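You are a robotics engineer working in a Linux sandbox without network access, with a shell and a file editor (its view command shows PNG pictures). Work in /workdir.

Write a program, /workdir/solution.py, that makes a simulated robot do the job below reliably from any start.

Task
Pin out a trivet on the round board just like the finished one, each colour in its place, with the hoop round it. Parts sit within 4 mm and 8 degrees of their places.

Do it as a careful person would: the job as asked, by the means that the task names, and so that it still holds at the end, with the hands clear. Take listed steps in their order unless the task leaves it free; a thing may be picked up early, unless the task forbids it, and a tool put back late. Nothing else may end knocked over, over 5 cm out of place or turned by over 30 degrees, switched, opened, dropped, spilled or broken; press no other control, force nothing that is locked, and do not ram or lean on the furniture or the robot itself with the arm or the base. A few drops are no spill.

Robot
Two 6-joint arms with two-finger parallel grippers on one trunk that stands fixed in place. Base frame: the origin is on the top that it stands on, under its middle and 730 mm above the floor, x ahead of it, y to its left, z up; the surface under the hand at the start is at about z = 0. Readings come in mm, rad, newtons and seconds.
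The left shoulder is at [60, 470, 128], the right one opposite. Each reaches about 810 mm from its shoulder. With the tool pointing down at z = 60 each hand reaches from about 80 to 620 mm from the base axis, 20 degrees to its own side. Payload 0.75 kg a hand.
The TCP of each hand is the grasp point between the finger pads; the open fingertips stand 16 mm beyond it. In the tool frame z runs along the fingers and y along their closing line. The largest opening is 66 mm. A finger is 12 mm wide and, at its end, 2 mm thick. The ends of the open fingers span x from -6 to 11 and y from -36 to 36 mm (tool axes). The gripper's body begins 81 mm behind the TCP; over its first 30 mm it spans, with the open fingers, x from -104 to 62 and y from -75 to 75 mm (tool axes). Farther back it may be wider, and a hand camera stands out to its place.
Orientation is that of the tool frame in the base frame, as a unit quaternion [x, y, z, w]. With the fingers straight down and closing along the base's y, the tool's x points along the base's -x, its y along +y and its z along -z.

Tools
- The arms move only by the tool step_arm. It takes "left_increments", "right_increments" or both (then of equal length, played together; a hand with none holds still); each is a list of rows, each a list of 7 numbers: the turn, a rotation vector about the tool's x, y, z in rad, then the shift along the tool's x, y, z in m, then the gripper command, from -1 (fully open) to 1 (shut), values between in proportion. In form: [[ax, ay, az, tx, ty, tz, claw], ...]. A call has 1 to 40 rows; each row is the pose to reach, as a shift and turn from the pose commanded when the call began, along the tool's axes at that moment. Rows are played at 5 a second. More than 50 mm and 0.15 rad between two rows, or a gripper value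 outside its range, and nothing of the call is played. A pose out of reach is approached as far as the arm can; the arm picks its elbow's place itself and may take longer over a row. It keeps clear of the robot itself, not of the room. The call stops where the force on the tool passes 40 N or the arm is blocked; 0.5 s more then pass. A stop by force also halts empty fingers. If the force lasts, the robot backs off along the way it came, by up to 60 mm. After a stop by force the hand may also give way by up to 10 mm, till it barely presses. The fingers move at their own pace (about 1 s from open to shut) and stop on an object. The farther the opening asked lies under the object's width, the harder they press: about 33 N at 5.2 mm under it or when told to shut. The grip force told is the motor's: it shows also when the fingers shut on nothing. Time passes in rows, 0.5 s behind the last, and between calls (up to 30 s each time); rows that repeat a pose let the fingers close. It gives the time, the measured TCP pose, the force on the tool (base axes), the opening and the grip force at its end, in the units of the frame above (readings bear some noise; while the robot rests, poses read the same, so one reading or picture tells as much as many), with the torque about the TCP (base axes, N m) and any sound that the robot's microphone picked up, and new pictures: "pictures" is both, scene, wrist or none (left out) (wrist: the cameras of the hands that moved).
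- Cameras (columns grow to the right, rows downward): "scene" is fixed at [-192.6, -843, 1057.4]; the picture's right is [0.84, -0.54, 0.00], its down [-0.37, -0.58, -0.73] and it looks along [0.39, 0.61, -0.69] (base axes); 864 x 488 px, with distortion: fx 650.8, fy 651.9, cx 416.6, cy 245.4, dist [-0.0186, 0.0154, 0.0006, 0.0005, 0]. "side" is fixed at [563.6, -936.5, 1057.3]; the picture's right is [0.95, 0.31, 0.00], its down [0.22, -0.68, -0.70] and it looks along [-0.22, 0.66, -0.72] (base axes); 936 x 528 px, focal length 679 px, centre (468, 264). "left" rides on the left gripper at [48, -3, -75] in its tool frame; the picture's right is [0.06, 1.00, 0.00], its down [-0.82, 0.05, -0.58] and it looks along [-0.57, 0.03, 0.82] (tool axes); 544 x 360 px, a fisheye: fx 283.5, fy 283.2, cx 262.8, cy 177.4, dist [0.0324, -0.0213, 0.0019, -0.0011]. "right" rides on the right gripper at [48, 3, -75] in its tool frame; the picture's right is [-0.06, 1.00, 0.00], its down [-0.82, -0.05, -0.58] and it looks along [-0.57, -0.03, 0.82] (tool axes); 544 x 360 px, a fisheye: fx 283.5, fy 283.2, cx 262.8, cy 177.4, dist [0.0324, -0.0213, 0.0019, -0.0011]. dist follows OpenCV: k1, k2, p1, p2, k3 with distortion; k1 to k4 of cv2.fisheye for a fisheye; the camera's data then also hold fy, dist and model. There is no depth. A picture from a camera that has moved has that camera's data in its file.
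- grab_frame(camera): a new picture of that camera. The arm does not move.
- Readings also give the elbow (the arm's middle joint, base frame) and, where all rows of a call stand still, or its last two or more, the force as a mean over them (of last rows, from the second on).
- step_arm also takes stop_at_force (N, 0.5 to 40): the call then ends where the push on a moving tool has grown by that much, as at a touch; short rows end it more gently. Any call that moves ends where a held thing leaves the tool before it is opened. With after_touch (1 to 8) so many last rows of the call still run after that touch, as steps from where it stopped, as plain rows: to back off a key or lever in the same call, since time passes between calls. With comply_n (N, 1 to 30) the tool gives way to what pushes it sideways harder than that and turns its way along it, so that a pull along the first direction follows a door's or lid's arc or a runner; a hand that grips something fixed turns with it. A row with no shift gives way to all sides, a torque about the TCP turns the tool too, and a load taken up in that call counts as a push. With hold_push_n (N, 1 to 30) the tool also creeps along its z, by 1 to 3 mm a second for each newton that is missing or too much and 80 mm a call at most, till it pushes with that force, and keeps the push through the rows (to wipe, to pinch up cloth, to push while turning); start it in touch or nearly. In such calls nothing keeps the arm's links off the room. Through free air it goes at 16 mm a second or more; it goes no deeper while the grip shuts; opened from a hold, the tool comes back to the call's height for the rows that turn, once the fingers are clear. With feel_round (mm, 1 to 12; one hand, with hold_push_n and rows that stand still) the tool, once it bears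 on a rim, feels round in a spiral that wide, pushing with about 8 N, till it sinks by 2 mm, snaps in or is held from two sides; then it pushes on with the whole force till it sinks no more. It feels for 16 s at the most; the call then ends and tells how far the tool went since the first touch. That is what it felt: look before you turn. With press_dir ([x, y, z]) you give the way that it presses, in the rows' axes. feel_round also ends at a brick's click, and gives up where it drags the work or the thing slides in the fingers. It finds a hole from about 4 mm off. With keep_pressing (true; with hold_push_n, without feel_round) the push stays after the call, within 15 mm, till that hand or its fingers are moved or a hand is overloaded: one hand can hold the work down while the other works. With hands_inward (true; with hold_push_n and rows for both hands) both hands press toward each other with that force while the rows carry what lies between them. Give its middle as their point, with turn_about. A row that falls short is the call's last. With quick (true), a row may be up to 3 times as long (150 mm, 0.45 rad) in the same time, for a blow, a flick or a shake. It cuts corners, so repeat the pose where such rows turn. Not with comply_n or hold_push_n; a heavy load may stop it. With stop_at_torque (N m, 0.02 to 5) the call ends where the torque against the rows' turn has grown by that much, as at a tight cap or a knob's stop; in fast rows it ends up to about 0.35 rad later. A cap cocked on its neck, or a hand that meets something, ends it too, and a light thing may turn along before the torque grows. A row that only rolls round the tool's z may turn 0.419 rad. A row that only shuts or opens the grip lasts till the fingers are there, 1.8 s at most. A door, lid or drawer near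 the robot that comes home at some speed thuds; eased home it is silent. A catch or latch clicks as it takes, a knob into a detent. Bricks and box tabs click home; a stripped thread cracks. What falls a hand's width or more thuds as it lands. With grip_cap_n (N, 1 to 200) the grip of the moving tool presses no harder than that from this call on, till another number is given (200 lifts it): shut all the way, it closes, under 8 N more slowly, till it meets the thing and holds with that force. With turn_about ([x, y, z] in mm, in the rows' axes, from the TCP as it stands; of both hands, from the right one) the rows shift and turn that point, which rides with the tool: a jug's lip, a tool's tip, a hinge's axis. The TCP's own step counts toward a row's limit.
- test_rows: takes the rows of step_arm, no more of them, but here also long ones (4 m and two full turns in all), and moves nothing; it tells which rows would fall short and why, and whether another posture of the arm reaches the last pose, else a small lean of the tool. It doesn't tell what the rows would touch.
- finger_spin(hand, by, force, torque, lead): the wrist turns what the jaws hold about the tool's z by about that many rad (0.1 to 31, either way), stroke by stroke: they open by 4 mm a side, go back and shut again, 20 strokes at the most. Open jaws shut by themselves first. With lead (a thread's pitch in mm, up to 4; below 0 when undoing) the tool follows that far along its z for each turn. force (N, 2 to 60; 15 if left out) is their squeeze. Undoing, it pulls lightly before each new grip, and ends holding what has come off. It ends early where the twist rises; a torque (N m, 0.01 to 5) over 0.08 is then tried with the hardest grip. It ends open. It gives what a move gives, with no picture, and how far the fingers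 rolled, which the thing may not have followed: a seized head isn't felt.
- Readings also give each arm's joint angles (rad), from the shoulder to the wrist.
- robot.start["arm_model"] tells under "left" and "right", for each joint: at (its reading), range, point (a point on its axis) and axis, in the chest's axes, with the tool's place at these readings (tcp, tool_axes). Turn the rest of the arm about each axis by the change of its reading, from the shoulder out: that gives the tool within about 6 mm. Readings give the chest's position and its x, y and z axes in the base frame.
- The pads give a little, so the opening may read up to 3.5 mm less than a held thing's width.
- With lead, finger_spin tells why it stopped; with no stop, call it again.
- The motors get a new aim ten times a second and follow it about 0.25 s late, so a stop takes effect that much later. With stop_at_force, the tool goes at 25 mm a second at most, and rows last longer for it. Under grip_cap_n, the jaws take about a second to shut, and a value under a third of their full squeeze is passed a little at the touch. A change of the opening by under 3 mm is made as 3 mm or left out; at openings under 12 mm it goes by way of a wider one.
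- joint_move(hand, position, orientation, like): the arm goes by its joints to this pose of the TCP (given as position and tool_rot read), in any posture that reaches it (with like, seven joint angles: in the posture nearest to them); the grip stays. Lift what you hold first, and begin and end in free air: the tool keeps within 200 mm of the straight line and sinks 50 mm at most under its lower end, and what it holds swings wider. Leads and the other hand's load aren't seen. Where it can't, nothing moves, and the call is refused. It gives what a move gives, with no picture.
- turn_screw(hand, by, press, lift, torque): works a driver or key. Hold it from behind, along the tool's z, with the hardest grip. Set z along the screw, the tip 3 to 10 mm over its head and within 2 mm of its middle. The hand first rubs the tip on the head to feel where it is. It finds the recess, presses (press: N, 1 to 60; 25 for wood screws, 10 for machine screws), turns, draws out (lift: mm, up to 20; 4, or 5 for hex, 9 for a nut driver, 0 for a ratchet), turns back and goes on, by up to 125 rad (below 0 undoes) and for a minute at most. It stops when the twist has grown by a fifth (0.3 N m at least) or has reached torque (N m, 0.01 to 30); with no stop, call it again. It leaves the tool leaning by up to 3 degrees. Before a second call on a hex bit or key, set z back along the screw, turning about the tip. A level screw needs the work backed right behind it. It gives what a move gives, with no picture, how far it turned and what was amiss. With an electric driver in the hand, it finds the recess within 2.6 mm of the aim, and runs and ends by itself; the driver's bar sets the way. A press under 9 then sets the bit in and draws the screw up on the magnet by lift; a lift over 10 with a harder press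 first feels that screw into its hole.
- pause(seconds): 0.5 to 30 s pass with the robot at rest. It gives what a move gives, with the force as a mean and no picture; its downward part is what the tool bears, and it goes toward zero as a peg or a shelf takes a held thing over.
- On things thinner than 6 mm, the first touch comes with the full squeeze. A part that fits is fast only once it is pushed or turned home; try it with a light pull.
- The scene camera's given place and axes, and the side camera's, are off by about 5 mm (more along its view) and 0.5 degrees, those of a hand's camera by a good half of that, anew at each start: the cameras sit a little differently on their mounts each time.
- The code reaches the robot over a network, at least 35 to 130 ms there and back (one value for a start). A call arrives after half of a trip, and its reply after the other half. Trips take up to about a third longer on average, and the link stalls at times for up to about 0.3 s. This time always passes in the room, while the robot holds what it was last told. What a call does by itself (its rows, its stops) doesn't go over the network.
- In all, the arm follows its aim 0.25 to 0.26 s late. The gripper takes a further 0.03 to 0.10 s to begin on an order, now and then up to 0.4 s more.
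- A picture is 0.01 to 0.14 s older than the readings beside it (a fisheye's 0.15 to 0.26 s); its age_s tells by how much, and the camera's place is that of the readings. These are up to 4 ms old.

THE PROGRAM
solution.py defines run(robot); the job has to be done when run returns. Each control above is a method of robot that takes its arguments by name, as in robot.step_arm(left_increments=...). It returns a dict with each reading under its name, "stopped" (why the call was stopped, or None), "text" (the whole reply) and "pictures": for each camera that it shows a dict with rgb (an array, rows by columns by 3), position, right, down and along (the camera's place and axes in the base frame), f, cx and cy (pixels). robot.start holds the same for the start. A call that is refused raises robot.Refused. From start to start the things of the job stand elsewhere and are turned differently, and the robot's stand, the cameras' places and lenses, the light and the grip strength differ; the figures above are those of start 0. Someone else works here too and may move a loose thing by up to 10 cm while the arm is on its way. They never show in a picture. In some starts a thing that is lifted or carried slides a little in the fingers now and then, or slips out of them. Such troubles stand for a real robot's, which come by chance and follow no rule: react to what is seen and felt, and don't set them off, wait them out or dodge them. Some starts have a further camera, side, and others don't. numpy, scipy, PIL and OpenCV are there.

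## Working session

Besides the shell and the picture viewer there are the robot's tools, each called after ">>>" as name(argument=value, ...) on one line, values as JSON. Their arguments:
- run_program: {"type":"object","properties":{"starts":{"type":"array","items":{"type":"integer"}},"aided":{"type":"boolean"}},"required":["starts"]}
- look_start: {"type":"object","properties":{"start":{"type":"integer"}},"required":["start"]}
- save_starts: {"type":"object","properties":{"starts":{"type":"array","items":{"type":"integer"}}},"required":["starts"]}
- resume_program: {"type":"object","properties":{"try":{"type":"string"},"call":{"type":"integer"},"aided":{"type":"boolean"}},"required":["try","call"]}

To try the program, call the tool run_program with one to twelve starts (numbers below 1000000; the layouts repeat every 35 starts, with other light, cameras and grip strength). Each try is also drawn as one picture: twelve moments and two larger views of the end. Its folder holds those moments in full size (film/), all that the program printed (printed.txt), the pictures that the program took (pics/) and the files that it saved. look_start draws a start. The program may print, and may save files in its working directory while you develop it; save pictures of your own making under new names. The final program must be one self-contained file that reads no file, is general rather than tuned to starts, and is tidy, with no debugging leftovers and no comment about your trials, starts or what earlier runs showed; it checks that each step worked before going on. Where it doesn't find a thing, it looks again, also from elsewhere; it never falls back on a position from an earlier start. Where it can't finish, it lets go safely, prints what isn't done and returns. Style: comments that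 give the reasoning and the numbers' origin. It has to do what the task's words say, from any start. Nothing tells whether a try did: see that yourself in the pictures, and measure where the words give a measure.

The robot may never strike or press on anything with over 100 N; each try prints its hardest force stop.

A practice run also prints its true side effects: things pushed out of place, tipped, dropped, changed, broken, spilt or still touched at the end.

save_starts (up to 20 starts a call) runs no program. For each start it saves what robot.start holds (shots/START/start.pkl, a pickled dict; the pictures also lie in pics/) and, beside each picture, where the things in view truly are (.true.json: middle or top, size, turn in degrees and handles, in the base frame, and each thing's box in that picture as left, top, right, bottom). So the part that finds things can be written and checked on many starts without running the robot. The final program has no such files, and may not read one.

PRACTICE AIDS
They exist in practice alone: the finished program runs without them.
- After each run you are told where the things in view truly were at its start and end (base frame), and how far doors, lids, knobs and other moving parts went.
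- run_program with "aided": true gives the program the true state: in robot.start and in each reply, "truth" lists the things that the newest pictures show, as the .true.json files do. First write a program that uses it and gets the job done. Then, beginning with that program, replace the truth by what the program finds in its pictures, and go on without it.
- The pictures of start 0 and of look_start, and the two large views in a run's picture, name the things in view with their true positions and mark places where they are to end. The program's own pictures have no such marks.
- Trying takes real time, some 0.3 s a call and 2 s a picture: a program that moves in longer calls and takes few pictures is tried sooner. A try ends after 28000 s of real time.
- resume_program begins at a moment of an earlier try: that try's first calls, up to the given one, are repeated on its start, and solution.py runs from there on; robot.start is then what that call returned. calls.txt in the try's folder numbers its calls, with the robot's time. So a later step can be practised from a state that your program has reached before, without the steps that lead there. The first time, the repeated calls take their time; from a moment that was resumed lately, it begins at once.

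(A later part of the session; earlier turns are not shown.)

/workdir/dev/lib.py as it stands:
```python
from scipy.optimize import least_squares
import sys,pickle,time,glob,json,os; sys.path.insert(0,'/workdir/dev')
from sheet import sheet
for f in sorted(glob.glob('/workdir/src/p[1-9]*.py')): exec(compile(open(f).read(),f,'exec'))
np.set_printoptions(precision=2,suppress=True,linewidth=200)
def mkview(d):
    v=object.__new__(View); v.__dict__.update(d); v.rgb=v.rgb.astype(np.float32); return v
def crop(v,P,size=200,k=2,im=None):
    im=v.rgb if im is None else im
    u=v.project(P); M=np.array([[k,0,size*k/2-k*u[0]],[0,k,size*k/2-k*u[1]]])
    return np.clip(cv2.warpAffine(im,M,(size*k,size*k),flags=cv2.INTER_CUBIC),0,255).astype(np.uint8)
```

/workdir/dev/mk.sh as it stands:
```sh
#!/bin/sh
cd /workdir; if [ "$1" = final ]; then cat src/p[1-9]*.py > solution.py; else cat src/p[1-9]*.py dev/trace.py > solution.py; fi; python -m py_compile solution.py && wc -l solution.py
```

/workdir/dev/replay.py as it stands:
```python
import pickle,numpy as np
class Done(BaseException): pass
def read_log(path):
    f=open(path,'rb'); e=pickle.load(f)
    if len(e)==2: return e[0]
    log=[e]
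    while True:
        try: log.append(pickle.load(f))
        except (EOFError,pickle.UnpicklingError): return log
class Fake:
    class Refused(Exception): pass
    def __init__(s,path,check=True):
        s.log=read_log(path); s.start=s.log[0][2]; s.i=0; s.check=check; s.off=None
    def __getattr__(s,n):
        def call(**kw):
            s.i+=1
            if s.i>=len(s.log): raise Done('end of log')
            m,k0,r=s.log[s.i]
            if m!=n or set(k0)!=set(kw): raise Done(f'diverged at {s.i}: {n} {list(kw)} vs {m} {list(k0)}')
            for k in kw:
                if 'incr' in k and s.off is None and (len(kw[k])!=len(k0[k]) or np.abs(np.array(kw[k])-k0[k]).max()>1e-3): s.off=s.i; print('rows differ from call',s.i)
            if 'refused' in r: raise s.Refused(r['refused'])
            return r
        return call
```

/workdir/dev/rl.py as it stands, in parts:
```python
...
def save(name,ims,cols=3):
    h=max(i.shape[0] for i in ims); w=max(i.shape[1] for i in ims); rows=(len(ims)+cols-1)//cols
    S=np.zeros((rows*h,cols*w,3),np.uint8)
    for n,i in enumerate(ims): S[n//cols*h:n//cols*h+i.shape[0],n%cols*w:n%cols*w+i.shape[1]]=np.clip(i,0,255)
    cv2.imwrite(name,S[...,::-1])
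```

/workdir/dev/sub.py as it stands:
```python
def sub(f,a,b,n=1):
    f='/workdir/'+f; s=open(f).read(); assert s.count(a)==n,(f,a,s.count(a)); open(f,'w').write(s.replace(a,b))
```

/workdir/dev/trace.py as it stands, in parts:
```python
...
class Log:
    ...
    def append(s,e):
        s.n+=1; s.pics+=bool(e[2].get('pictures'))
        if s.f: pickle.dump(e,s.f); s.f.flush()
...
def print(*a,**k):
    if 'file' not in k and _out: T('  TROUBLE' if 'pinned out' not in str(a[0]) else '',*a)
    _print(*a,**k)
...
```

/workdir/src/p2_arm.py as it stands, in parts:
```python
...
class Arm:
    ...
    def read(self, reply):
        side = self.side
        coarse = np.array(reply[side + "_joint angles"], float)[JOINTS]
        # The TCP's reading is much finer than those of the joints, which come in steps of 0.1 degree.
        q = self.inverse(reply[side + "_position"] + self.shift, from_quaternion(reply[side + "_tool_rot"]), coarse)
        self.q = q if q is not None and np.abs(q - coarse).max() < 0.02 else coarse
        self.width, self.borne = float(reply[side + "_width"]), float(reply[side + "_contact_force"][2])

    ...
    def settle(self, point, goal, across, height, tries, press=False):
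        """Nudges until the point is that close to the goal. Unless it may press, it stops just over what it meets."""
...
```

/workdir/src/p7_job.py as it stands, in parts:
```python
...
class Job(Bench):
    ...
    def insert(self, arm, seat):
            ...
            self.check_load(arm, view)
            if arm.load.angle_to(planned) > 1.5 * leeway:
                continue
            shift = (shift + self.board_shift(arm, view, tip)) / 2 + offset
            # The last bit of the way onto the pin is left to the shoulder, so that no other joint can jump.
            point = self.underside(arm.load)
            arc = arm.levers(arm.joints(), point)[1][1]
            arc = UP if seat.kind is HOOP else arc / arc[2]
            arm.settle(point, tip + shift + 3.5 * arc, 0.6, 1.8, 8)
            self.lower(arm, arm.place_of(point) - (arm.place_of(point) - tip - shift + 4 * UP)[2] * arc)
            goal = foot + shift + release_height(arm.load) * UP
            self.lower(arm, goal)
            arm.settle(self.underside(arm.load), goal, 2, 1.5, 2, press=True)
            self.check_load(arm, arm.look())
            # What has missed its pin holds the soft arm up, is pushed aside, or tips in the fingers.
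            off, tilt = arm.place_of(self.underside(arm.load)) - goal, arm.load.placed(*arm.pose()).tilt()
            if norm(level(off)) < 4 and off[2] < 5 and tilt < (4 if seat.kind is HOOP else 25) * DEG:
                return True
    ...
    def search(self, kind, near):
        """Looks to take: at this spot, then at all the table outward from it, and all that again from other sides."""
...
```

>>> run_program(starts=[1050,1052,1053,1055,1056,1057,1059,1060,1062,1063,1064,1065], aided=true)

```text
start 1050: the program ran to its end; ended at 979 s after 368 calls; force stops 0; side effects: none; picture: runs/021_start1050/film.png
truly, at the start (base frame, mm): striped rosette middle [398.0, 344.0, 25.0], turned 90.0 degrees; cream rosette middle [222.0, 344.0, 25.0], turned 90.0 degrees; red rosette middle [222.0, 256.0, 25.0], turned 90.0 degrees; black rosette middle [310.0, 388.0, 25.0], turned 90.0 degrees; cream rosette middle [397.0, 256.0, 25.0], turned 99.0 degrees; red rosette middle [310.0, 300.0, 25.0], turned 90.0 degrees; black rosette middle [310.0, 212.0, 25.0], turned 90.0 degrees; green bead middle [132.0, -230.0, 8.0], turned -6.0 degrees; cream bead middle [144.0, -56.0, 8.0], turned -158.0 degrees; green bead middle [274.0, -116.0, 8.0], turned 129.0 degrees; cream bead middle [14.0, -81.0, 8.0], turned -123.0 degrees; green bead middle [256.0, -270.0, 8.0], turned 85.0 degrees; cream bead middle [91.0, -231.0, 8.0], turned 117.0 degrees; striped border hoop middle [482.0, -249.0, 8.0], turned -158.0 degrees; finished trivet middle [568.0, 87.0, 114.0], turned -84.0 degrees
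truly, at the end (base frame, mm): striped rosette middle [281.0, 40.0, 21.0], turned 49.0 degrees; cream rosette middle [280.0, -18.0, 21.0], turned 77.0 degrees; red rosette middle [231.0, 68.0, 21.0], turned 75.0 degrees; black rosette middle [231.0, 12.0, 21.0], turned 43.0 degrees; cream rosette middle [280.0, 98.0, 21.0], turned 81.0 degrees; red rosette middle [330.0, 11.0, 21.0], turned 53.0 degrees; black rosette middle [330.0, 69.0, 21.0], turned 81.0 degrees; green bead middle [205.0, 40.0, 26.0], turned 15.0 degrees; cream bead middle [356.0, 40.0, 26.0], turned -149.0 degrees; green bead middle [318.0, 105.0, 26.0], turned 163.0 degrees; cream bead middle [242.0, 106.0, 26.0], turned -25.0 degrees; green bead middle [318.0, -25.0, 26.0], turned 123.0 degrees; cream bead middle [242.0, -25.0, 26.0], turned 98.0 degrees; striped border hoop middle [280.0, 39.0, 26.0], turned -82.0 degrees; black lantern band middle [165.0, -715.0, 15.0], turned -90.0 degrees; narrow openwork band middle [340.0, -720.0, 15.0], turned -90.0 degrees
Trying again for the green bead: the green bead is no longer where it was.
The trivet is pinned out, with the hoop round it.

start 1052: the program ran to its end; ended at 842 s after 347 calls; force stops 0; side effects: none; picture: runs/021_start1052/film.png
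truly, at the start (base frame, mm): striped rosette middle [398.0, 344.0, 25.0], turned 90.0 degrees; cream rosette middle [222.0, 343.0, 25.0], turned 84.0 degrees; red rosette middle [222.0, 256.0, 25.0], turned 90.0 degrees; black rosette middle [311.0, 389.0, 25.0], turned 86.0 degrees; cream rosette middle [398.0, 256.0, 25.0], turned 90.0 degrees; red rosette middle [310.0, 300.0, 25.0], turned 90.0 degrees; black rosette middle [310.0, 212.0, 25.0], turned 90.0 degrees; green bead middle [236.0, -279.0, 8.0], turned -95.0 degrees; cream bead middle [161.0, 80.0, 8.0], turned -54.0 degrees; green bead middle [167.0, 138.0, 8.0], turned -72.0 degrees; cream bead middle [105.0, -49.0, 8.0], turned 170.0 degrees; green bead middle [286.0, -397.0, 8.0], turned -121.0 degrees; cream bead middle [376.0, -336.0, 8.0], turned -67.0 degrees; striped border hoop middle [357.0, -210.0, 8.0], turned 88.0 degrees; narrow openwork band middle [340.0, -720.0, 15.0], turned -90.0 degrees; black lantern band middle [165.0, -715.0, 15.0], turned -90.0 degrees
truly, at the end (base frame, mm): striped rosette middle [280.0, 40.0, 21.0], turned 44.0 degrees; cream rosette middle [280.0, -17.0, 21.0], turned 68.0 degrees; red rosette middle [231.0, 69.0, 21.0], turned 75.0 degrees; black rosette middle [231.0, 11.0, 21.0], turned 39.0 degrees; cream rosette middle [280.0, 97.0, 21.0], turned 75.0 degrees; red rosette middle [329.0, 12.0, 21.0], turned 44.0 degrees; black rosette middle [330.0, 68.0, 21.0], turned 82.0 degrees; green bead middle [205.0, 40.0, 26.0], turned -31.0 degrees; cream bead middle [356.0, 40.0, 26.0], turned -78.0 degrees; green bead middle [318.0, 105.0, 26.0], turned -57.0 degrees; cream bead middle [243.0, 105.0, 26.0], turned 130.0 degrees; green bead middle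 [318.0, -25.0, 26.0], turned -72.0 degrees; cream bead middle [242.0, -26.0, 26.0], turned -21.0 degrees; striped border hoop middle [281.0, 39.0, 26.0], turned 144.0 degrees; black lantern band middle [165.0, -715.0, 15.0], turned -90.0 degrees; narrow openwork band middle [340.0, -720.0, 15.0], turned -90.0 degrees
Trying again for the black rosette: the black rosette does not show in the fingers.
The trivet is pinned out, with the hoop round it.

start 1053: the program ran to its end; ended at 831 s after 345 calls; force stops 0; side effects: none; picture: runs/021_start1053/film.png
truly, at the start (base frame, mm): striped rosette middle [398.0, 344.0, 25.0], turned 90.0 degrees; cream rosette middle [222.0, 344.0, 25.0], turned 90.0 degrees; red rosette middle [222.0, 256.0, 25.0], turned 90.0 degrees; black rosette middle [310.0, 388.0, 25.0], turned 90.0 degrees; cream rosette middle [398.0, 256.0, 25.0], turned 90.0 degrees; red rosette middle [310.0, 300.0, 25.0], turned 90.0 degrees; black rosette middle [310.0, 212.0, 25.0], turned 90.0 degrees; green bead middle [111.0, 63.0, 8.0], turned 67.0 degrees; cream bead middle [225.0, 142.0, 8.0], turned -30.0 degrees; green bead middle [137.0, -97.0, 8.0], turned 0.0 degrees; cream bead middle [182.0, -63.0, 8.0], turned 48.0 degrees; green bead middle [100.0, -231.0, 8.0], turned 44.0 degrees; cream bead middle [100.0, -290.0, 8.0], turned -169.0 degrees; striped border hoop middle [428.0, -349.0, 8.0], turned 61.0 degrees; narrow openwork band middle [340.0, -720.0, 15.0], turned -90.0 degrees; black lantern band middle [165.0, -715.0, 15.0], turned -90.0 degrees
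truly, at the end (base frame, mm): striped rosette middle [279.0, 39.0, 21.0], turned 46.0 degrees; cream rosette middle [279.0, -18.0, 21.0], turned 108.0 degrees; red rosette middle [231.0, 68.0, 21.0], turned 82.0 degrees; black rosette middle [231.0, 11.0, 21.0], turned 39.0 degrees; cream rosette middle [280.0, 97.0, 21.0], turned 67.0 degrees; red rosette middle [330.0, 11.0, 21.0], turned 59.0 degrees; black rosette middle [329.0, 68.0, 21.0], turned 78.0 degrees; green bead middle [318.0, 105.0, 26.0], turned 37.0 degrees; cream bead middle [355.0, 40.0, 26.0], turned -21.0 degrees; green bead middle [204.0, 41.0, 26.0], turned -38.0 degrees; cream bead middle [243.0, 105.0, 26.0], turned 61.0 degrees; green bead middle [318.0, -25.0, 26.0], turned 38.0 degrees; cream bead middle [242.0, -25.0, 26.0], turned 179.0 degrees; striped border hoop middle [281.0, 41.0, 26.0], turned 146.0 degrees; narrow openwork band middle [340.0, -720.0, 15.0], turned -90.0 degrees; black lantern band middle [165.0, -715.0, 15.0], turned -90.0 degrees
The trivet is pinned out, with the hoop round it.

start 1055: the program ran to its end; ended at 859 s after 333 calls; force stops 0; side effects: none; picture: runs/021_start1055/film.png
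truly, at the start (base frame, mm): striped rosette middle [398.0, 344.0, 25.0], turned 90.0 degrees; cream rosette middle [222.0, 344.0, 25.0], turned 90.0 degrees; red rosette middle [222.0, 256.0, 25.0], turned 90.0 degrees; black rosette middle [310.0, 388.0, 25.0], turned 90.0 degrees; cream rosette middle [398.0, 256.0, 25.0], turned 90.0 degrees; red rosette middle [310.0, 300.0, 25.0], turned 90.0 degrees; black rosette middle [311.0, 212.0, 25.0], turned 84.0 degrees; green bead middle [343.0, -446.0, 8.0], turned 51.0 degrees; cream bead middle [421.0, -14.0, 8.0], turned -18.0 degrees; green bead middle [181.0, -49.0, 8.0], turned 30.0 degrees; cream bead middle [137.0, -31.0, 8.0], turned -2.0 degrees; green bead middle [60.0, -185.0, 8.0], turned -71.0 degrees; cream bead middle [286.0, -313.0, 8.0], turned -15.0 degrees; striped border hoop middle [406.0, -171.0, 8.0], turned 93.0 degrees; finished trivet middle [580.0, 75.0, 114.0], turned -83.0 degrees
truly, at the end (base frame, mm): striped rosette middle [281.0, 40.0, 21.0], turned 46.0 degrees; cream rosette middle [280.0, -18.0, 21.0], turned 87.0 degrees; red rosette middle [231.0, 69.0, 21.0], turned 63.0 degrees; black rosette middle [231.0, 11.0, 21.0], turned 42.0 degrees; cream rosette middle [280.0, 97.0, 21.0], turned 66.0 degrees; red rosette middle [330.0, 11.0, 21.0], turned 55.0 degrees; black rosette middle [330.0, 69.0, 21.0], turned 77.0 degrees; green bead middle [318.0, -25.0, 26.0], turned 99.0 degrees; cream bead middle [355.0, 40.0, 26.0], turned -17.0 degrees; green bead middle [317.0, 105.0, 26.0], turned 71.0 degrees; cream bead middle [243.0, 105.0, 26.0], turned -3.0 degrees; green bead middle [205.0, 40.0, 26.0], turned -88.0 degrees; cream bead middle [242.0, -25.0, 26.0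], turned 13.0 degrees; striped border hoop middle [280.0, 40.0, 26.0], turned 145.0 degrees; black lantern band middle [165.0, -715.0, 15.0], turned -90.0 degrees; narrow openwork band middle [340.0, -720.0, 15.0], turned -90.0 degrees
The trivet is pinned out, with the hoop round it.

start 1056: the program ran to its end; ended at 1056 s after 393 calls; force stops 0; side effects: none; picture: runs/021_start1056/film.png
truly, at the start (base frame, mm): striped rosette middle [398.0, 344.0, 25.0], turned 90.0 degrees; cream rosette middle [222.0, 344.0, 25.0], turned 90.0 degrees; red rosette middle [222.0, 255.0, 25.0], turned 77.0 degrees; black rosette middle [310.0, 388.0, 25.0], turned 90.0 degrees; cream rosette middle [398.0, 256.0, 25.0], turned 90.0 degrees; red rosette middle [310.0, 300.0, 25.0], turned 90.0 degrees; black rosette middle [310.0, 212.0, 25.0], turned 90.0 degrees; green bead middle [68.0, -75.0, 8.0], turned 59.0 degrees; cream bead middle [275.0, -174.0, 8.0], turned 138.0 degrees; green bead middle [189.0, -257.0, 18.0], turned 129.0 degrees; cream bead middle [399.0, 13.0, 8.0], turned 161.0 degrees; green bead middle [152.0, -107.0, 8.0], turned -164.0 degrees; cream bead middle [135.0, -312.0, 8.0], turned -78.0 degrees; striped border hoop middle [447.0, -265.0, 8.0], turned -141.0 degrees; finished trivet middle [575.0, 105.0, 114.0], turned -82.0 degrees
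truly, at the end (base frame, mm): striped rosette middle [280.0, 40.0, 21.0], turned 43.0 degrees; cream rosette middle [280.0, -17.0, 21.0], turned 83.0 degrees; red rosette middle [231.0, 69.0, 21.0], turned 60.0 degrees; black rosette middle [230.0, 12.0, 21.0], turned 42.0 degrees; cream rosette middle [281.0, 97.0, 21.0], turned 85.0 degrees; red rosette middle [330.0, 11.0, 21.0], turned 51.0 degrees; black rosette middle [329.0, 69.0, 21.0], turned 84.0 degrees; green bead middle [204.0, 40.0, 26.0], turned -52.0 degrees; cream bead middle [242.0, 105.0, 26.0], turned 179.0 degrees; green bead middle [318.0, -25.0, 26.0], turned -132.0 degrees; cream bead middle [355.0, 40.0, 26.0], turned 153.0 degrees; green bead middle [317.0, 105.0, 26.0], turned -137.0 degrees; cream bead middle [243.0, -25.0, 26.0], turned -92.0 degrees; striped border hoop middle [281.0, 39.0, 26.0], turned -63.0 degrees; narrow openwork band middle [340.0, -720.0, 15.0], turned -90.0 degrees; black lantern band middle [165.0, -715.0, 15.0], turned -90.0 degrees
Trying again for the cream bead: the cream bead is no longer where it was.
The trivet is pinned out, with the hoop round it.

start 1057: the program ran to its end; ended at 826 s after 324 calls; force stops 0; side effects: none; picture: runs/021_start1057/film.png
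truly, at the start (base frame, mm): striped rosette middle [398.0, 344.0, 25.0], turned 90.0 degrees; cream rosette middle [222.0, 344.0, 25.0], turned 90.0 degrees; red rosette middle [222.0, 256.0, 25.0], turned 90.0 degrees; black rosette middle [310.0, 388.0, 25.0], turned 90.0 degrees; cream rosette middle [398.0, 256.0, 25.0], turned 90.0 degrees; red rosette middle [310.0, 300.0, 25.0], turned 90.0 degrees; black rosette middle [310.0, 212.0, 25.0], turned 90.0 degrees; green bead middle [385.0, -397.0, 8.0], turned 101.0 degrees; cream bead middle [186.0, -57.0, 8.0], turned 173.0 degrees; green bead middle [91.0, 105.0, 8.0], turned -107.0 degrees; cream bead middle [261.0, -279.0, 8.0], turned -65.0 degrees; green bead middle [123.0, -166.0, 8.0], turned -120.0 degrees; cream bead middle [138.0, -97.0, 8.0], turned -93.0 degrees; striped border hoop middle [427.0, -243.0, 8.0], turned 111.0 degrees; narrow openwork band middle [340.0, -720.0, 15.0], turned -90.0 degrees; black lantern band middle [165.0, -715.0, 15.0], turned -90.0 degrees
truly, at the end (base frame, mm): striped rosette middle [281.0, 40.0, 21.0], turned 50.0 degrees; cream rosette middle [280.0, -17.0, 21.0], turned 72.0 degrees; red rosette middle [230.0, 69.0, 21.0], turned 64.0 degrees; black rosette middle [230.0, 11.0, 21.0], turned 37.0 degrees; cream rosette middle [280.0, 97.0, 21.0], turned 122.0 degrees; red rosette middle [329.0, 12.0, 21.0], turned 48.0 degrees; black rosette middle [330.0, 69.0, 21.0], turned 84.0 degrees; green bead middle [318.0, -25.0, 26.0], turned 148.0 degrees; cream bead middle [355.0, 39.0, 26.0], turned -151.0 degrees; green bead middle [318.0, 105.0, 26.0], turned -73.0 degrees; cream bead middle [242.0, -26.0, 26.0], turned -45.0 degrees; green bead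 middle [205.0, 40.0, 26.0], turned -124.0 degrees; cream bead middle [242.0, 106.0, 26.0], turned -80.0 degrees; striped border hoop middle [280.0, 39.0, 26.0], turned 177.0 degrees; narrow openwork band middle [340.0, -720.0, 15.0], turned -90.0 degrees; black lantern band middle [165.0, -715.0, 15.0], turned -90.0 degrees
The trivet is pinned out, with the hoop round it.

start 1059: the program ran to its end; ended at 969 s after 378 calls; force stops 0; side effects: none; picture: runs/021_start1059/film.png
truly, at the start (base frame, mm): striped rosette middle [348.0, 344.0, 25.0], turned 90.0 degrees; cream rosette middle [172.0, 344.0, 25.0], turned 90.0 degrees; red rosette middle [172.0, 256.0, 25.0], turned 90.0 degrees; black rosette middle [260.0, 388.0, 25.0], turned 90.0 degrees; cream rosette middle [348.0, 256.0, 25.0], turned 90.0 degrees; red rosette middle [259.0, 300.0, 25.0], turned 88.0 degrees; black rosette middle [260.0, 212.0, 25.0], turned 90.0 degrees; green bead middle [345.0, 74.0, 8.0], turned -31.0 degrees; cream bead middle [110.0, 84.0, 8.0], turned 62.0 degrees; green bead middle [96.0, -212.0, 8.0], turned 135.0 degrees; cream bead middle [10.0, -307.0, 8.0], turned 149.0 degrees; green bead middle [112.0, 38.0, 8.0], turned 138.0 degrees; cream bead middle [435.0, -320.0, 8.0], turned -48.0 degrees; striped border hoop middle [291.0, -226.0, 8.0], turned 92.0 degrees; finished trivet middle [515.0, 2.0, 114.0], turned -90.0 degrees
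truly, at the end (base frame, mm): striped rosette middle [231.0, 40.0, 21.0], turned 47.0 degrees; cream rosette middle [230.0, -17.0, 21.0], turned 86.0 degrees; red rosette middle [180.0, 68.0, 21.0], turned 85.0 degrees; black rosette middle [181.0, 11.0, 21.0], turned 38.0 degrees; cream rosette middle [230.0, 97.0, 21.0], turned 81.0 degrees; red rosette middle [279.0, 11.0, 21.0], turned 59.0 degrees; black rosette middle [280.0, 68.0, 21.0], turned 76.0 degrees; green bead middle [267.0, 105.0, 26.0], turned -108.0 degrees; cream bead middle [305.0, 40.0, 26.0], turned -7.0 degrees; green bead middle [268.0, -25.0, 26.0], turned 117.0 degrees; cream bead middle [192.0, 106.0, 26.0], turned -13.0 degrees; green bead middle [155.0, 40.0, 26.0], turned 52.0 degrees; cream bead middle [192.0, -25.0, 26.0], turned 17.0 degrees; striped border hoop middle [231.0, 41.0, 26.0], turned 111.0 degrees; narrow openwork band middle [290.0, -720.0, 15.0], turned -90.0 degrees; black lantern band middle [115.0, -715.0, 15.0], turned -90.0 degrees
The trivet is pinned out, with the hoop round it.

start 1060: the program ran to its end; ended at 905 s after 337 calls; force stops 0; side effects: none; picture: runs/021_start1060/film.png
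truly, at the start (base frame, mm): striped rosette middle [398.0, 344.0, 25.0], turned 90.0 degrees; cream rosette middle [222.0, 344.0, 25.0], turned 90.0 degrees; red rosette middle [222.0, 256.0, 25.0], turned 90.0 degrees; black rosette middle [310.0, 388.0, 25.0], turned 90.0 degrees; cream rosette middle [398.0, 256.0, 25.0], turned 90.0 degrees; red rosette middle [310.0, 300.0, 25.0], turned 90.0 degrees; black rosette middle [310.0, 212.0, 25.0], turned 90.0 degrees; green bead middle [42.0, -168.0, 8.0], turned -174.0 degrees; cream bead middle [112.0, -137.0, 8.0], turned 103.0 degrees; green bead middle [139.0, -362.0, 8.0], turned 60.0 degrees; cream bead middle [392.0, -362.0, 8.0], turned -62.0 degrees; green bead middle [194.0, -123.0, 18.0], turned 174.0 degrees; cream bead middle [128.0, -318.0, 8.0], turned -66.0 degrees; striped border hoop middle [339.0, -175.0, 8.0], turned 87.0 degrees; finished trivet middle [585.0, 33.0, 114.0], turned -80.0 degrees
truly, at the end (base frame, mm): striped rosette middle [280.0, 40.0, 21.0], turned 48.0 degrees; cream rosette middle [280.0, -17.0, 21.0], turned 77.0 degrees; red rosette middle [230.0, 69.0, 21.0], turned 65.0 degrees; black rosette middle [230.0, 11.0, 21.0], turned 43.0 degrees; cream rosette middle [280.0, 97.0, 21.0], turned 79.0 degrees; red rosette middle [330.0, 11.0, 21.0], turned 51.0 degrees; black rosette middle [329.0, 69.0, 21.0], turned 76.0 degrees; green bead middle [205.0, 40.0, 26.0], turned -160.0 degrees; cream bead middle [355.0, 40.0, 26.0], turned 76.0 degrees; green bead middle [318.0, -25.0, 26.0], turned -14.0 degrees; cream bead middle [242.0, -25.0, 26.0], turned -13.0 degrees; green bead middle [318.0, 105.0, 26.0], turned -110.0 degrees; cream bead middle [243.0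, 105.0, 26.0], turned 21.0 degrees; striped border hoop middle [280.0, 40.0, 26.0], turned 140.0 degrees; black lantern band middle [165.0, -715.0, 15.0], turned -90.0 degrees; narrow openwork band middle [340.0, -720.0, 15.0], turned -90.0 degrees
Trying again for the cream bead: the cream bead is no longer where it was.
The trivet is pinned out, with the hoop round it.

start 1062: the program ran to its end; ended at 856 s after 344 calls; force stops 0; side effects: none; picture: runs/021_start1062/film.png
truly, at the start (base frame, mm): striped rosette middle [398.0, 344.0, 25.0], turned 90.0 degrees; cream rosette middle [222.0, 344.0, 25.0], turned 90.0 degrees; red rosette middle [222.0, 256.0, 25.0], turned 94.0 degrees; black rosette middle [310.0, 388.0, 25.0], turned 90.0 degrees; cream rosette middle [398.0, 256.0, 25.0], turned 90.0 degrees; red rosette middle [310.0, 300.0, 25.0], turned 90.0 degrees; black rosette middle [310.0, 212.0, 25.0], turned 90.0 degrees; green bead middle [403.0, 25.0, 8.0], turned 138.0 degrees; cream bead middle [74.0, -247.0, 8.0], turned 18.0 degrees; green bead middle [218.0, -126.0, 18.0], turned 28.0 degrees; cream bead middle [83.0, 5.0, 8.0], turned -133.0 degrees; green bead middle [236.0, -420.0, 8.0], turned -145.0 degrees; cream bead middle [176.0, -42.0, 8.0], turned 131.0 degrees; striped border hoop middle [408.0, -251.0, 8.0], turned 37.0 degrees; narrow openwork band middle [340.0, -720.0, 15.0], turned -90.0 degrees; black lantern band middle [165.0, -715.0, 15.0], turned -90.0 degrees
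truly, at the end (base frame, mm): striped rosette middle [280.0, 40.0, 21.0], turned 44.0 degrees; cream rosette middle [280.0, -18.0, 21.0], turned 91.0 degrees; red rosette middle [231.0, 69.0, 21.0], turned 69.0 degrees; black rosette middle [231.0, 12.0, 21.0], turned 44.0 degrees; cream rosette middle [280.0, 97.0, 21.0], turned 108.0 degrees; red rosette middle [329.0, 11.0, 21.0], turned 53.0 degrees; black rosette middle [330.0, 69.0, 21.0], turned 77.0 degrees; green bead middle [318.0, 105.0, 26.0], turned 93.0 degrees; cream bead middle [242.0, -25.0, 26.0], turned -45.0 degrees; green bead middle [205.0, 40.0, 26.0], turned 84.0 degrees; cream bead middle [243.0, 105.0, 26.0], turned 168.0 degrees; green bead middle [317.0, -25.0, 26.0], turned -79.0 degrees; cream bead middle [355.0, 39.0, 26.0], turned 178.0 degrees; striped border hoop middle [280.0, 40.0, 26.0], turned 96.0 degrees; black lantern band middle [165.0, -715.0, 15.0], turned -90.0 degrees; narrow openwork band middle [340.0, -720.0, 15.0], turned -90.0 degrees
The trivet is pinned out, with the hoop round it.

start 1063: the program ran to its end; ended at 895 s after 357 calls; force stops 0; side effects: none; picture: runs/021_start1063/film.png
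truly, at the start (base frame, mm): striped rosette middle [398.0, 344.0, 25.0], turned 90.0 degrees; cream rosette middle [222.0, 344.0, 25.0], turned 90.0 degrees; red rosette middle [222.0, 256.0, 25.0], turned 90.0 degrees; black rosette middle [310.0, 388.0, 25.0], turned 90.0 degrees; cream rosette middle [398.0, 256.0, 25.0], turned 90.0 degrees; red rosette middle [310.0, 300.0, 25.0], turned 90.0 degrees; black rosette middle [310.0, 212.0, 25.0], turned 90.0 degrees; green bead middle [398.0, -344.0, 8.0], turned 5.0 degrees; cream bead middle [204.0, -54.0, 8.0], turned 26.0 degrees; green bead middle [86.0, 108.0, 8.0], turned 35.0 degrees; cream bead middle [426.0, -35.0, 8.0], turned 118.0 degrees; green bead middle [57.0, -123.0, 8.0], turned 81.0 degrees; cream bead middle [166.0, -381.0, 8.0], turned -13.0 degrees; striped border hoop middle [341.0, -200.0, 8.0], turned 86.0 degrees; narrow openwork band middle [340.0, -720.0, 15.0], turned -90.0 degrees; black lantern band middle [165.0, -715.0, 15.0], turned -90.0 degrees
truly, at the end (base frame, mm): striped rosette middle [280.0, 40.0, 21.0], turned 44.0 degrees; cream rosette middle [280.0, -18.0, 21.0], turned 125.0 degrees; red rosette middle [231.0, 68.0, 21.0], turned 71.0 degrees; black rosette middle [231.0, 11.0, 21.0], turned 38.0 degrees; cream rosette middle [280.0, 98.0, 21.0], turned 73.0 degrees; red rosette middle [329.0, 12.0, 21.0], turned 41.0 degrees; black rosette middle [330.0, 68.0, 21.0], turned 79.0 degrees; green bead middle [317.0, -26.0, 26.0], turned 42.0 degrees; cream bead middle [242.0, 105.0, 26.0], turned 91.0 degrees; green bead middle [318.0, 105.0, 26.0], turned -41.0 degrees; cream bead middle [356.0, 40.0, 26.0], turned 149.0 degrees; green bead middle [204.0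, 40.0, 26.0], turned -6.0 degrees; cream bead middle [243.0, -26.0, 26.0], turned 66.0 degrees; striped border hoop middle [279.0, 40.0, 26.0], turned 133.0 degrees; black lantern band middle [165.0, -715.0, 15.0], turned -90.0 degrees; narrow openwork band middle [340.0, -720.0, 15.0], turned -90.0 degrees
The trivet is pinned out, with the hoop round it.

start 1064: the program ran to its end; ended at 918 s after 344 calls; force stops 0; side effects: none; picture: runs/021_start1064/film.png
truly, at the start (base frame, mm): striped rosette middle [398.0, 344.0, 25.0], turned 90.0 degrees; cream rosette middle [222.0, 344.0, 25.0], turned 90.0 degrees; red rosette middle [222.0, 256.0, 25.0], turned 90.0 degrees; black rosette middle [310.0, 388.0, 25.0], turned 90.0 degrees; cream rosette middle [398.0, 256.0, 25.0], turned 90.0 degrees; red rosette middle [310.0, 300.0, 25.0], turned 90.0 degrees; black rosette middle [310.0, 212.0, 25.0], turned 90.0 degrees; green bead middle [160.0, -290.0, 8.0], turned -96.0 degrees; cream bead middle [126.0, 89.0, 8.0], turned 45.0 degrees; green bead middle [468.0, 28.0, 8.0], turned -172.0 degrees; cream bead middle [91.0, -60.0, 8.0], turned -83.0 degrees; green bead middle [265.0, -186.0, 8.0], turned -135.0 degrees; cream bead middle [208.0, -52.0, 8.0], turned -60.0 degrees; striped border hoop middle [439.0, -203.0, 8.0], turned -171.0 degrees; narrow openwork band middle [340.0, -720.0, 15.0], turned -90.0 degrees; black lantern band middle [165.0, -715.0, 15.0], turned -90.0 degrees
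truly, at the end (base frame, mm): striped rosette middle [279.0, 40.0, 21.0], turned 44.0 degrees; cream rosette middle [280.0, -17.0, 21.0], turned 88.0 degrees; red rosette middle [230.0, 68.0, 21.0], turned 80.0 degrees; black rosette middle [230.0, 11.0, 21.0], turned 42.0 degrees; cream rosette middle [280.0, 98.0, 21.0], turned 75.0 degrees; red rosette middle [329.0, 12.0, 21.0], turned 63.0 degrees; black rosette middle [330.0, 68.0, 21.0], turned 79.0 degrees; green bead middle [317.0, -25.0, 26.0], turned -105.0 degrees; cream bead middle [243.0, 105.0, 26.0], turned 65.0 degrees; green bead middle [318.0, 105.0, 26.0], turned 155.0 degrees; cream bead middle [243.0, -25.0, 26.0], turned -28.0 degrees; green bead middle [205.0, 41.0, 26.0], turned -133.0 degrees; cream bead middle [355.0, 40.0, 26.0], turned -53.0 degrees; striped border hoop middle [280.0, 39.0, 26.0], turned -114.0 degrees; black lantern band middle [165.0, -715.0, 15.0], turned -90.0 degrees; narrow openwork band middle [340.0, -720.0, 15.0], turned -90.0 degrees
Trying again for the cream bead: the cream bead is no longer where it was.
The trivet is pinned out, with the hoop round it.

start 1065: the program ran to its end; ended at 832 s after 320 calls; force stops 0; side effects: none; picture: runs/021_start1065/film.png
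truly, at the start (base frame, mm): striped rosette middle [398.0, 344.0, 25.0], turned 90.0 degrees; cream rosette middle [222.0, 344.0, 25.0], turned 90.0 degrees; red rosette middle [222.0, 256.0, 25.0], turned 90.0 degrees; black rosette middle [310.0, 388.0, 25.0], turned 90.0 degrees; cream rosette middle [398.0, 256.0, 25.0], turned 90.0 degrees; red rosette middle [310.0, 300.0, 25.0], turned 90.0 degrees; black rosette middle [310.0, 212.0, 25.0], turned 90.0 degrees; green bead middle [161.0, -41.0, 8.0], turned 150.0 degrees; cream bead middle [124.0, 154.0, 8.0], turned -94.0 degrees; green bead middle [340.0, -300.0, 8.0], turned -134.0 degrees; cream bead middle [128.0, -111.0, 8.0], turned 44.0 degrees; green bead middle [33.0, -246.0, 8.0], turned 100.0 degrees; cream bead middle [140.0, -253.0, 8.0], turned -21.0 degrees; striped border hoop middle [394.0, -143.0, 8.0], turned 109.0 degrees; finished trivet middle [556.0, 150.0, 114.0], turned -98.0 degrees
truly, at the end (base frame, mm): striped rosette middle [280.0, 40.0, 21.0], turned 47.0 degrees; cream rosette middle [280.0, -17.0, 21.0], turned 108.0 degrees; red rosette middle [230.0, 69.0, 21.0], turned 71.0 degrees; black rosette middle [231.0, 11.0, 21.0], turned 43.0 degrees; cream rosette middle [280.0, 97.0, 21.0], turned 69.0 degrees; red rosette middle [330.0, 12.0, 21.0], turned 54.0 degrees; black rosette middle [330.0, 69.0, 21.0], turned 78.0 degrees; green bead middle [317.0, 105.0, 26.0], turned 176.0 degrees; cream bead middle [356.0, 40.0, 26.0], turned -71.0 degrees; green bead middle [317.0, -25.0, 26.0], turned -106.0 degrees; cream bead middle [242.0, 106.0, 26.0], turned 54.0 degrees; green bead middle [204.0, 40.0, 26.0], turned 73.0 degrees; cream bead middle [243.0,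 -25.0, 26.0], turned -59.0 degrees; striped border hoop middle [279.0, 39.0, 26.0], turned 168.0 degrees; narrow openwork band middle [340.0, -720.0, 15.0], turned -90.0 degrees; black lantern band middle [165.0, -715.0, 15.0], turned -90.0 degrees
Trying again for the cream bead: the cream bead is no longer where it was.
The trivet is pinned out, with the hoop round it.
```

```bash
cd /workdir; ls runs/021_start1052; grep -B7 -A8 "does not show" runs/021_start1052/trace.txt | cut -c1-200; for r in runs/02[01]_*; do grep -B3 -A3 "no longer" $r/trace.txt | grep -E "inspect" | cut -c1-150 | sed "s|^|${r#runs/} |"; done
```

```text
calls.txt
film
film.png
log.pkl
pics
printed.txt
solution.py
trace.txt
  65    212    load [ 4.1 -0.2 11.3] [ 7.4 -0. ] m0.82 sw0.1 w54.0 new at [309.9 212.4  25.1] t1 [true black [310.0, 212.0, 25.0] t0]
  67    218    load [ 4.1 -0.2 11.3] [ 7.4 -0. ] m0.82 sw0.1 w54.0 same at [328.4  69.5  53.9] t2 [true black [328.0, 69.0, 54.0] t4]
  67    218    shift [ 0.1 -0.4 -0.7]
  69    220    load [ 4.1 -0.2 11.3] [ 7.4 -0. ] m0.82 sw0.1 w54.0 same at [328.9  68.6  44.8] t1 [true black [329.0, 68.0, 44.0] t3]
  69    220    shift [-0.  -0.3 -2.5]
  77    228    settle False 8 [ 2.  -0.7  1.6] F-6
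  81    235    settle False 2 [ 0.7 -0.1  2. ] F10
  82    235   TROUBLE Trying again for the black rosette: the black rosette does not show in the fingers.
  85    241    notice bR[330,69,21]0.82 sH[355,-206,10]0.87
  87    256    notice gB[169,136,11]0.96 bR[330,69,22]0.80
  87    256   inspect [330.4  68.6  21. ] -> black rosette [330.   69.   21.1] t0 m0.81 [true black [330.0, 68.0, 21.0] t0]
  87    256 DONE black rosette [true black [330.0, 68.0, 21.0] t0]
  87    256 FILL cream rosette [280.2  97.5  21. ]
  89    270    ARRIVE OFF [-1.1 -2.  -4.2]
  89    270    notice cR[398,257,24]0.77
  90    274    notice cR[398,258,24]0.86
020_start1001  176    463   inspect [ 260.3 -119.7   10.8] -> cream bead [ 256.8 -127.9    7.6] t0 m0.94 [true cream [263.0, -124.0, 8.0] t0]
020_start1003  243    639   inspect [ 145.8 -308.1   10.9] -> green bead [ 144.  -308.9    7.5] t0 m0.89 [true green [136.0, -311.0, 8.0] t0]
020_start1026  184    479   inspect [400.1 -38.7  12.4] -> cream bead [402.1 -43.    7.5] t0 m0.95 [true cream [398.0, -44.0, 8.0] t0]
020_start743  245    638   inspect [ 292.3 -346.9   11.8] -> cream bead [ 293.9 -346.3    7.7] t0 m0.95 [true cream [302.0, -344.0, 8.0] t0]
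020_start743  248    651   inspect [ 293.9 -346.3    7.7] -> cream bead [ 294.  -346.1    7.7] t0 m0.94 [true cream [302.0, -344.0, 8.0] t0]
021_start1050  318    830   inspect [ 256.  -272.2   10.9] -> green bead [ 258.  -274.4    7.4] t0 m0.91 [true green [256.0, -270.0, 8.0] t0]
021_start1056  188    498   inspect [393.4   9.9  10.5] -> cream bead [396.2  13.4   7.6] t0 m0.93 [true cream [399.0, 13.0, 8.0] t0]
021_start1060  214    562   inspect [ 127.  -318.    12.1] -> cream bead [ 127.8 -318.5    7.4] t0 m0.93 [true cream [128.0, -318.0, 8.0] t0]
021_start1064  184    491   inspect [207.9 -58.6  16.7] -> cream bead [211.5 -53.    7.5] t0 m0.86 [true cream [208.0, -52.0, 8.0] t0]
021_start1064  190    532   inspect [211.5 -53.    7.5] -> cream bead [211.4 -52.5   7.6] t0 m0.83 [true cream [208.0, -52.0, 8.0] t0]
021_start1065  260    681   inspect [ 136.4 -251.9   10.6] -> cream bead [ 137.8 -252.3    7.5] t0 m0.97 [true cream [140.0, -253.0, 8.0] t0]
```

```bash
cd /workdir; cat > /tmp/a.py <<'E'
exec(open('/workdir/dev/rl.py').read())
ims=[]
for run,idx in (('021_start1052',(69,82)),('020_start1019',(110,122))):
    f=Fake(f'/workdir/runs/{run}/log.pkl')
    for i in idx:
        r=f.log[i][2]; s=list(r['pictures'])[0]; ims.append(np.asarray(r['pictures'][s]['rgb']))
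        k=i
        while s+'_width' not in f.log[k][2]: k-=1
        print(run,i,f.log[k][2][s+'_width'],[(x['name'],x['centre'],x['tilt']) for x in r['truth'] if 'rosette' in x['name'] and x['centre'][1]<150])
save('/workdir/t.png',ims,2)
E
python /tmp/a.py
```

```text
021_start1052 69 54.0 [('striped rosette', [280.0, 40.0, 21.0], 0), ('black rosette', [329.0, 68.0, 44.0], 3)]
021_start1052 82 54.0 [('striped rosette', [280.0, 40.0, 21.0], 0), ('black rosette', [331.0, 68.0, 38.0], 42)]
020_start1019 110 54.3 [('striped rosette', [280.0, 40.0, 21.0], 0), ('cream rosette', [280.0, 100.0, 42.0], 2), ('black rosette', [329.0, 69.0, 21.0], 0)]
020_start1019 122 54.0 [('striped rosette', [280.0, 40.0, 21.0], 0), ('cream rosette', [281.0, 95.0, 38.0], 44), ('black rosette', [329.0, 69.0, 21.0], 0)]
```

View /workdir/t.png

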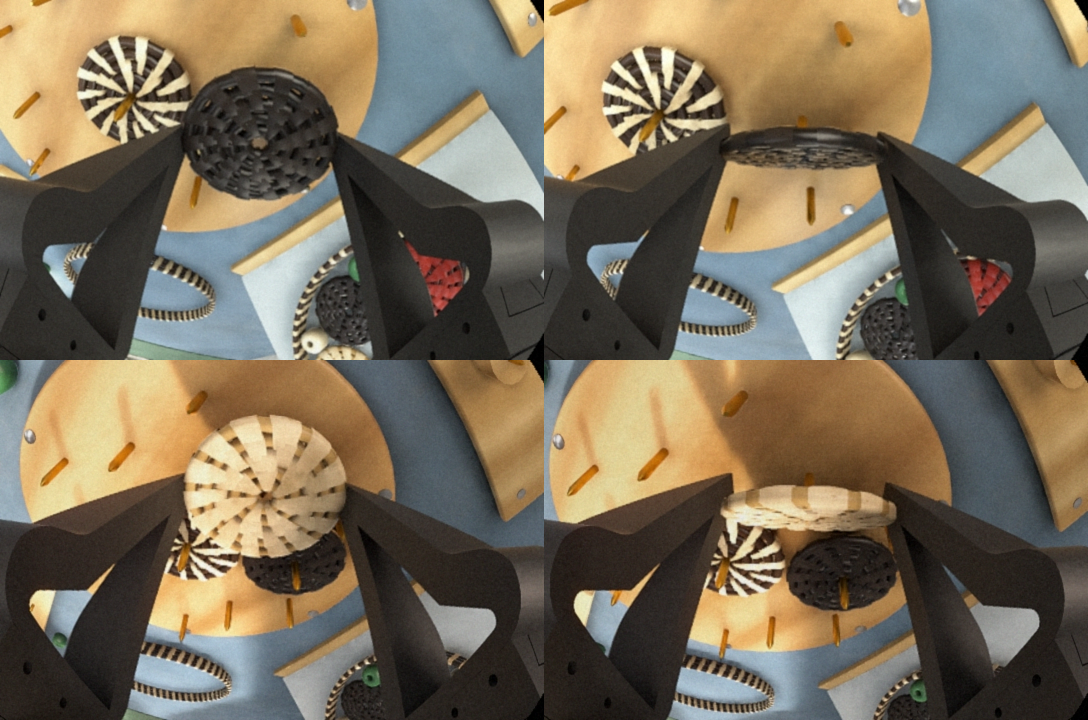

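```bash
cd /workdir; cat > /tmp/a.py <<'E'
import glob,re,numpy as np,collections
N=collections.Counter(); bad=[]
for f in sorted(glob.glob('/workdir/runs/0[12][0-9]_*/trace.txt')):
    if int(f.split('/')[3][:3])<15: continue
    L=open(f).read().split('\n')
    for i,l in enumerate(L):
        if ' settle ' in l and ' shift ' in L[i-1]:
            m=re.search(r'settle (\w+) (\d+) \[(.*?)\]',l); e=np.array(m[3].split(),float); N[(m[1],int(m[2]))]+=1
            if m[1]=='False':
                k=next(x for x in L[i::-1] if 'FILL' in x).split()[4]
                nxt=next(x for x in L[i+1:] if re.search('insert|TROUBLE|shift',x))
                bad.append((round(float(np.hypot(*e[:2])),1),e[2],k,nxt.split()[2]+nxt.split()[3][:5],f.split('/')[3],l.split()[0]))
print(sorted(N.items())); 
for b in sorted(bad)[::-1][:40]: print(*b)
E
python /tmp/a.py; cat dev/n3.py; python dev/n3.py 021_start1052 left 69 82
```

```text
[(('False', 3), 1), (('False', 6), 1), (('False', 7), 2), (('False', 8), 120), (('True', 0), 68), (('True', 1), 269), (('True', 2), 218), (('True', 3), 148), (('True', 4), 108), (('True', 5), 79), (('True', 6), 62), (('True', 7), 33), (('True', 8), 41)]
4.2 1.1 bead TROUBLETryin 016_start639 228
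2.6 3.5 rosette TROUBLETryin 017_start713 171
2.5 2.8 hoop insertTrue 015_start584 345
2.5 -0.8 rosette insertTrue 021_start1059 156
2.5 -1.6 rosette insertTrue 015_start543 168
2.4 0.1 rosette TROUBLETryin 020_start1019 118
2.3 1.6 bead insertTrue 020_start1005 247
2.2 2.9 rosette insertTrue 018_start745 163
2.1 4.6 bead insertTrue 019_start799 315
2.1 1.6 rosette TROUBLETryin 021_start1052 77
2.1 -1.0 rosette insertTrue 017_start631 798
2.0 -3.3 rosette insertTrue 019_start800 58
1.9 0.4 bead insertTrue 015_start586 297
1.9 -3.2 bead insertTrue 016_start631 197
1.8 0.3 bead insertTrue 019_start780 317
1.8 -2.0 hoop insertTrue 019_start795 381
1.7 3.9 bead insertTrue 020_start743 286
1.7 1.7 rosette insertTrue 015_start591 93
1.7 -2.4 bead insertTrue 020_start1026 262
1.6 2.7 bead insertTrue 020_start1012 280
1.6 -0.2 bead insertTrue 015_start591 203
1.6 -1.1 bead insertTrue 016_start661 234
1.6 -1.4 bead insertTrue 021_start1056 271
1.6 -3.0 bead insertTrue 016_start647 194
1.6 -3.1 bead insertTrue 016_start682 353
1.5 4.4 bead insertTrue 020_start1001 242
1.5 -0.4 rosette insertTrue 019_start795 187
1.5 -0.6 hoop insertTrue 021_start1059 370
1.5 -0.9 bead insertTrue 016_start682 327
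1.4 3.4 bead insertTrue 018_start749 237
1.4 1.2 bead insertTrue 016_start647 222
1.4 0.2 bead insertTrue 020_start1003 232
1.4 -1.0 bead insertTrue 018_start719 216
1.4 -1.1 hoop insertTrue 016_start656 352
1.4 -1.1 hoop insertTrue 015_start588 372
1.4 -1.5 rosette insertTrue 020_start743 168
1.4 -3.8 bead insertTrue 020_start1012 305
1.3 2.2 bead insertTrue 015_start588 340
1.3 1.4 rosette insertTrue 019_start780 159
1.3 0.6 bead insertTrue 018_start762 197
exec(open('dev/rl.py').read())
run,side,a0,a1=sys.argv[1],sys.argv[2],int(sys.argv[3]),int(sys.argv[4])
j=load_run(run); a=j.A[side]
for i in range(a0,a1):
    n,kw,r=j.log[i]
    if n!='step_arm' or side+'_increments' not in kw: print(i,n); continue
    a.read(r); rows=np.array(kw[side+'_increments']); p,R=a.pose()
    print(i,len(rows),'row',(rows[-1,:3]/DEG).round(1),(rows[-1,3:6]*1000).round(1),round(rows[-1,6],2),'q',(a.q/DEG).round(1),'p',p.round(1),f'tipz {(p+TIPS@R.T)[:,2].min():.1f} sg {j.shoulder_gap(a,a.joints()):.0f} w{a.width}','F',r[side+'_contact_force'],'STOP' if r['stopped'] else '')
69 grab_frame
70 3 row [-0.   0.2 -0.1] [-0.5  0.7  2.6] 1.0 q [56.2 25.2 88.7  0.2 57.2  1.4] p [330.6  66.5  53.8] tipz 36.7 sg 433 w54.0 F [-7.1, 9.9, 0.0] 
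71 2 row [-0.  -0.1 -0.1] [-0.6  0.6 -0.4] 1.0 q [56.2 25.3 88.6  0.2 57.3  1.4] p [330.8  66.3  53.9] tipz 36.8 sg 433 w54.0 F [-5.5, 8.5, -0.9] 
72 2 row [ 0.  -1.6 -0.1] [ -4.2   0.4 -13. ] 1.0 q [56.2 25.1 88.6  0.2 57.1  1.5] p [331.7  65.8  55.3] tipz 38.2 sg 434 w54.0 F [2.0, -3.3, -4.7] 
73 2 row [-0.   0.8 -0. ] [5.4 0.2 3.7] 1.0 q [56.1 25.1 88.9  0.2 56.8  1.3] p [332.   66.7  54.3] tipz 37.2 sg 433 w54.0 F [7.6, -12.6, -2.0] 
74 2 row [ 0.1 -0.1  0.4] [-0.2 -3.7 -0.9] 1.0 q [56.2 24.9 89.   0.1 56.9  1.7] p [330.8  66.7  55.1] tipz 38.0 sg 432 w54.0 F [7.1, -9.7, -2.2] 
75 2 row [-0.1  1.  -0.4] [ 0.4  3.5 10.5] 1.0 q [56.2 25.  88.9  0.1 57.1  1.6] p [330.8  67.   54.9] tipz 37.8 sg 432 w54.0 F [-5.7, 9.1, -0.4] 
76 2 row [ 0. -0.  0.] [-0.8 -0.   0.6] 1.0 q [56.2 25.2 88.9  0.2 56.9  1.5] p [331.1  67.   53. ] tipz 35.9 sg 433 w54.0 F [-6.9, 8.6, 0.6] 
77 2 row [ 0.  -1.7  0. ] [ -4.7  -0.2 -14. ] 1.0 q [56.  25.3 88.2  0.2 57.3  1.3] p [333.4  65.7  56.1] tipz 39.0 sg 435 w54.0 F [0.0, -0.3, -6.0] 
78 7 row [-0.1  2.7 -0. ] [ 7.8  0.3 22.4] 1.0 q [55.9 25.7 88.   0.3 57.3  1.3] p [334.8  65.7  53.4] tipz 36.4 sg 436 w54.0 F [-6.4, 11.2, 9.9] 
79 7 row [0.  1.6 0.3] [ 5.7 -2.4 11.8] 1.0 q [56.  26.9 87.8  0.  56.8  1.6] p [335.1  64.6  44.6] tipz 27.5 sg 437 w54.0 F [-1.3, 2.9, 9.9] 
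80 5 row [ 0.1 -1.5  0.2] [ -1.   -2.1 -14.8] 1.0 q [56.1 26.5 88.7  0.2 56.6  1.2] p [332.   66.7  44. ] tipz 26.9 sg 434 w54.0 F [6.8, -7.0, -3.7] 
81 3 row [-0.   1.8  0.1] [ 5.  -0.5 14.8] 1.0 q [56.2 26.6 88.5  0.1 56.8  1.4] p [331.9  66.6  43.8] tipz 26.7 sg 434 w54.0 F [0.5, 1.1, 9.5] 
```

```bash
cd /workdir; cat > /tmp/e.py <<'E'
exec(open('/workdir/dev/sub.py').read())
sub('src/p7_job.py','''            arm.settle(point, tip + shift + 3.5 * arc, 0.6, 1.8, 8)
''','''            # Sticking joints can make the hand hunt round its goal by 2 mm; then half of that has to do.
            for across, height in ((0.6, 1.8), (1.1, 3)):
                arm.settle(point, tip + shift + 3.5 * arc, across, height, 8)
''')
E
python /tmp/e.py; dev/mk.sh
```

```text
2093 solution.py
```

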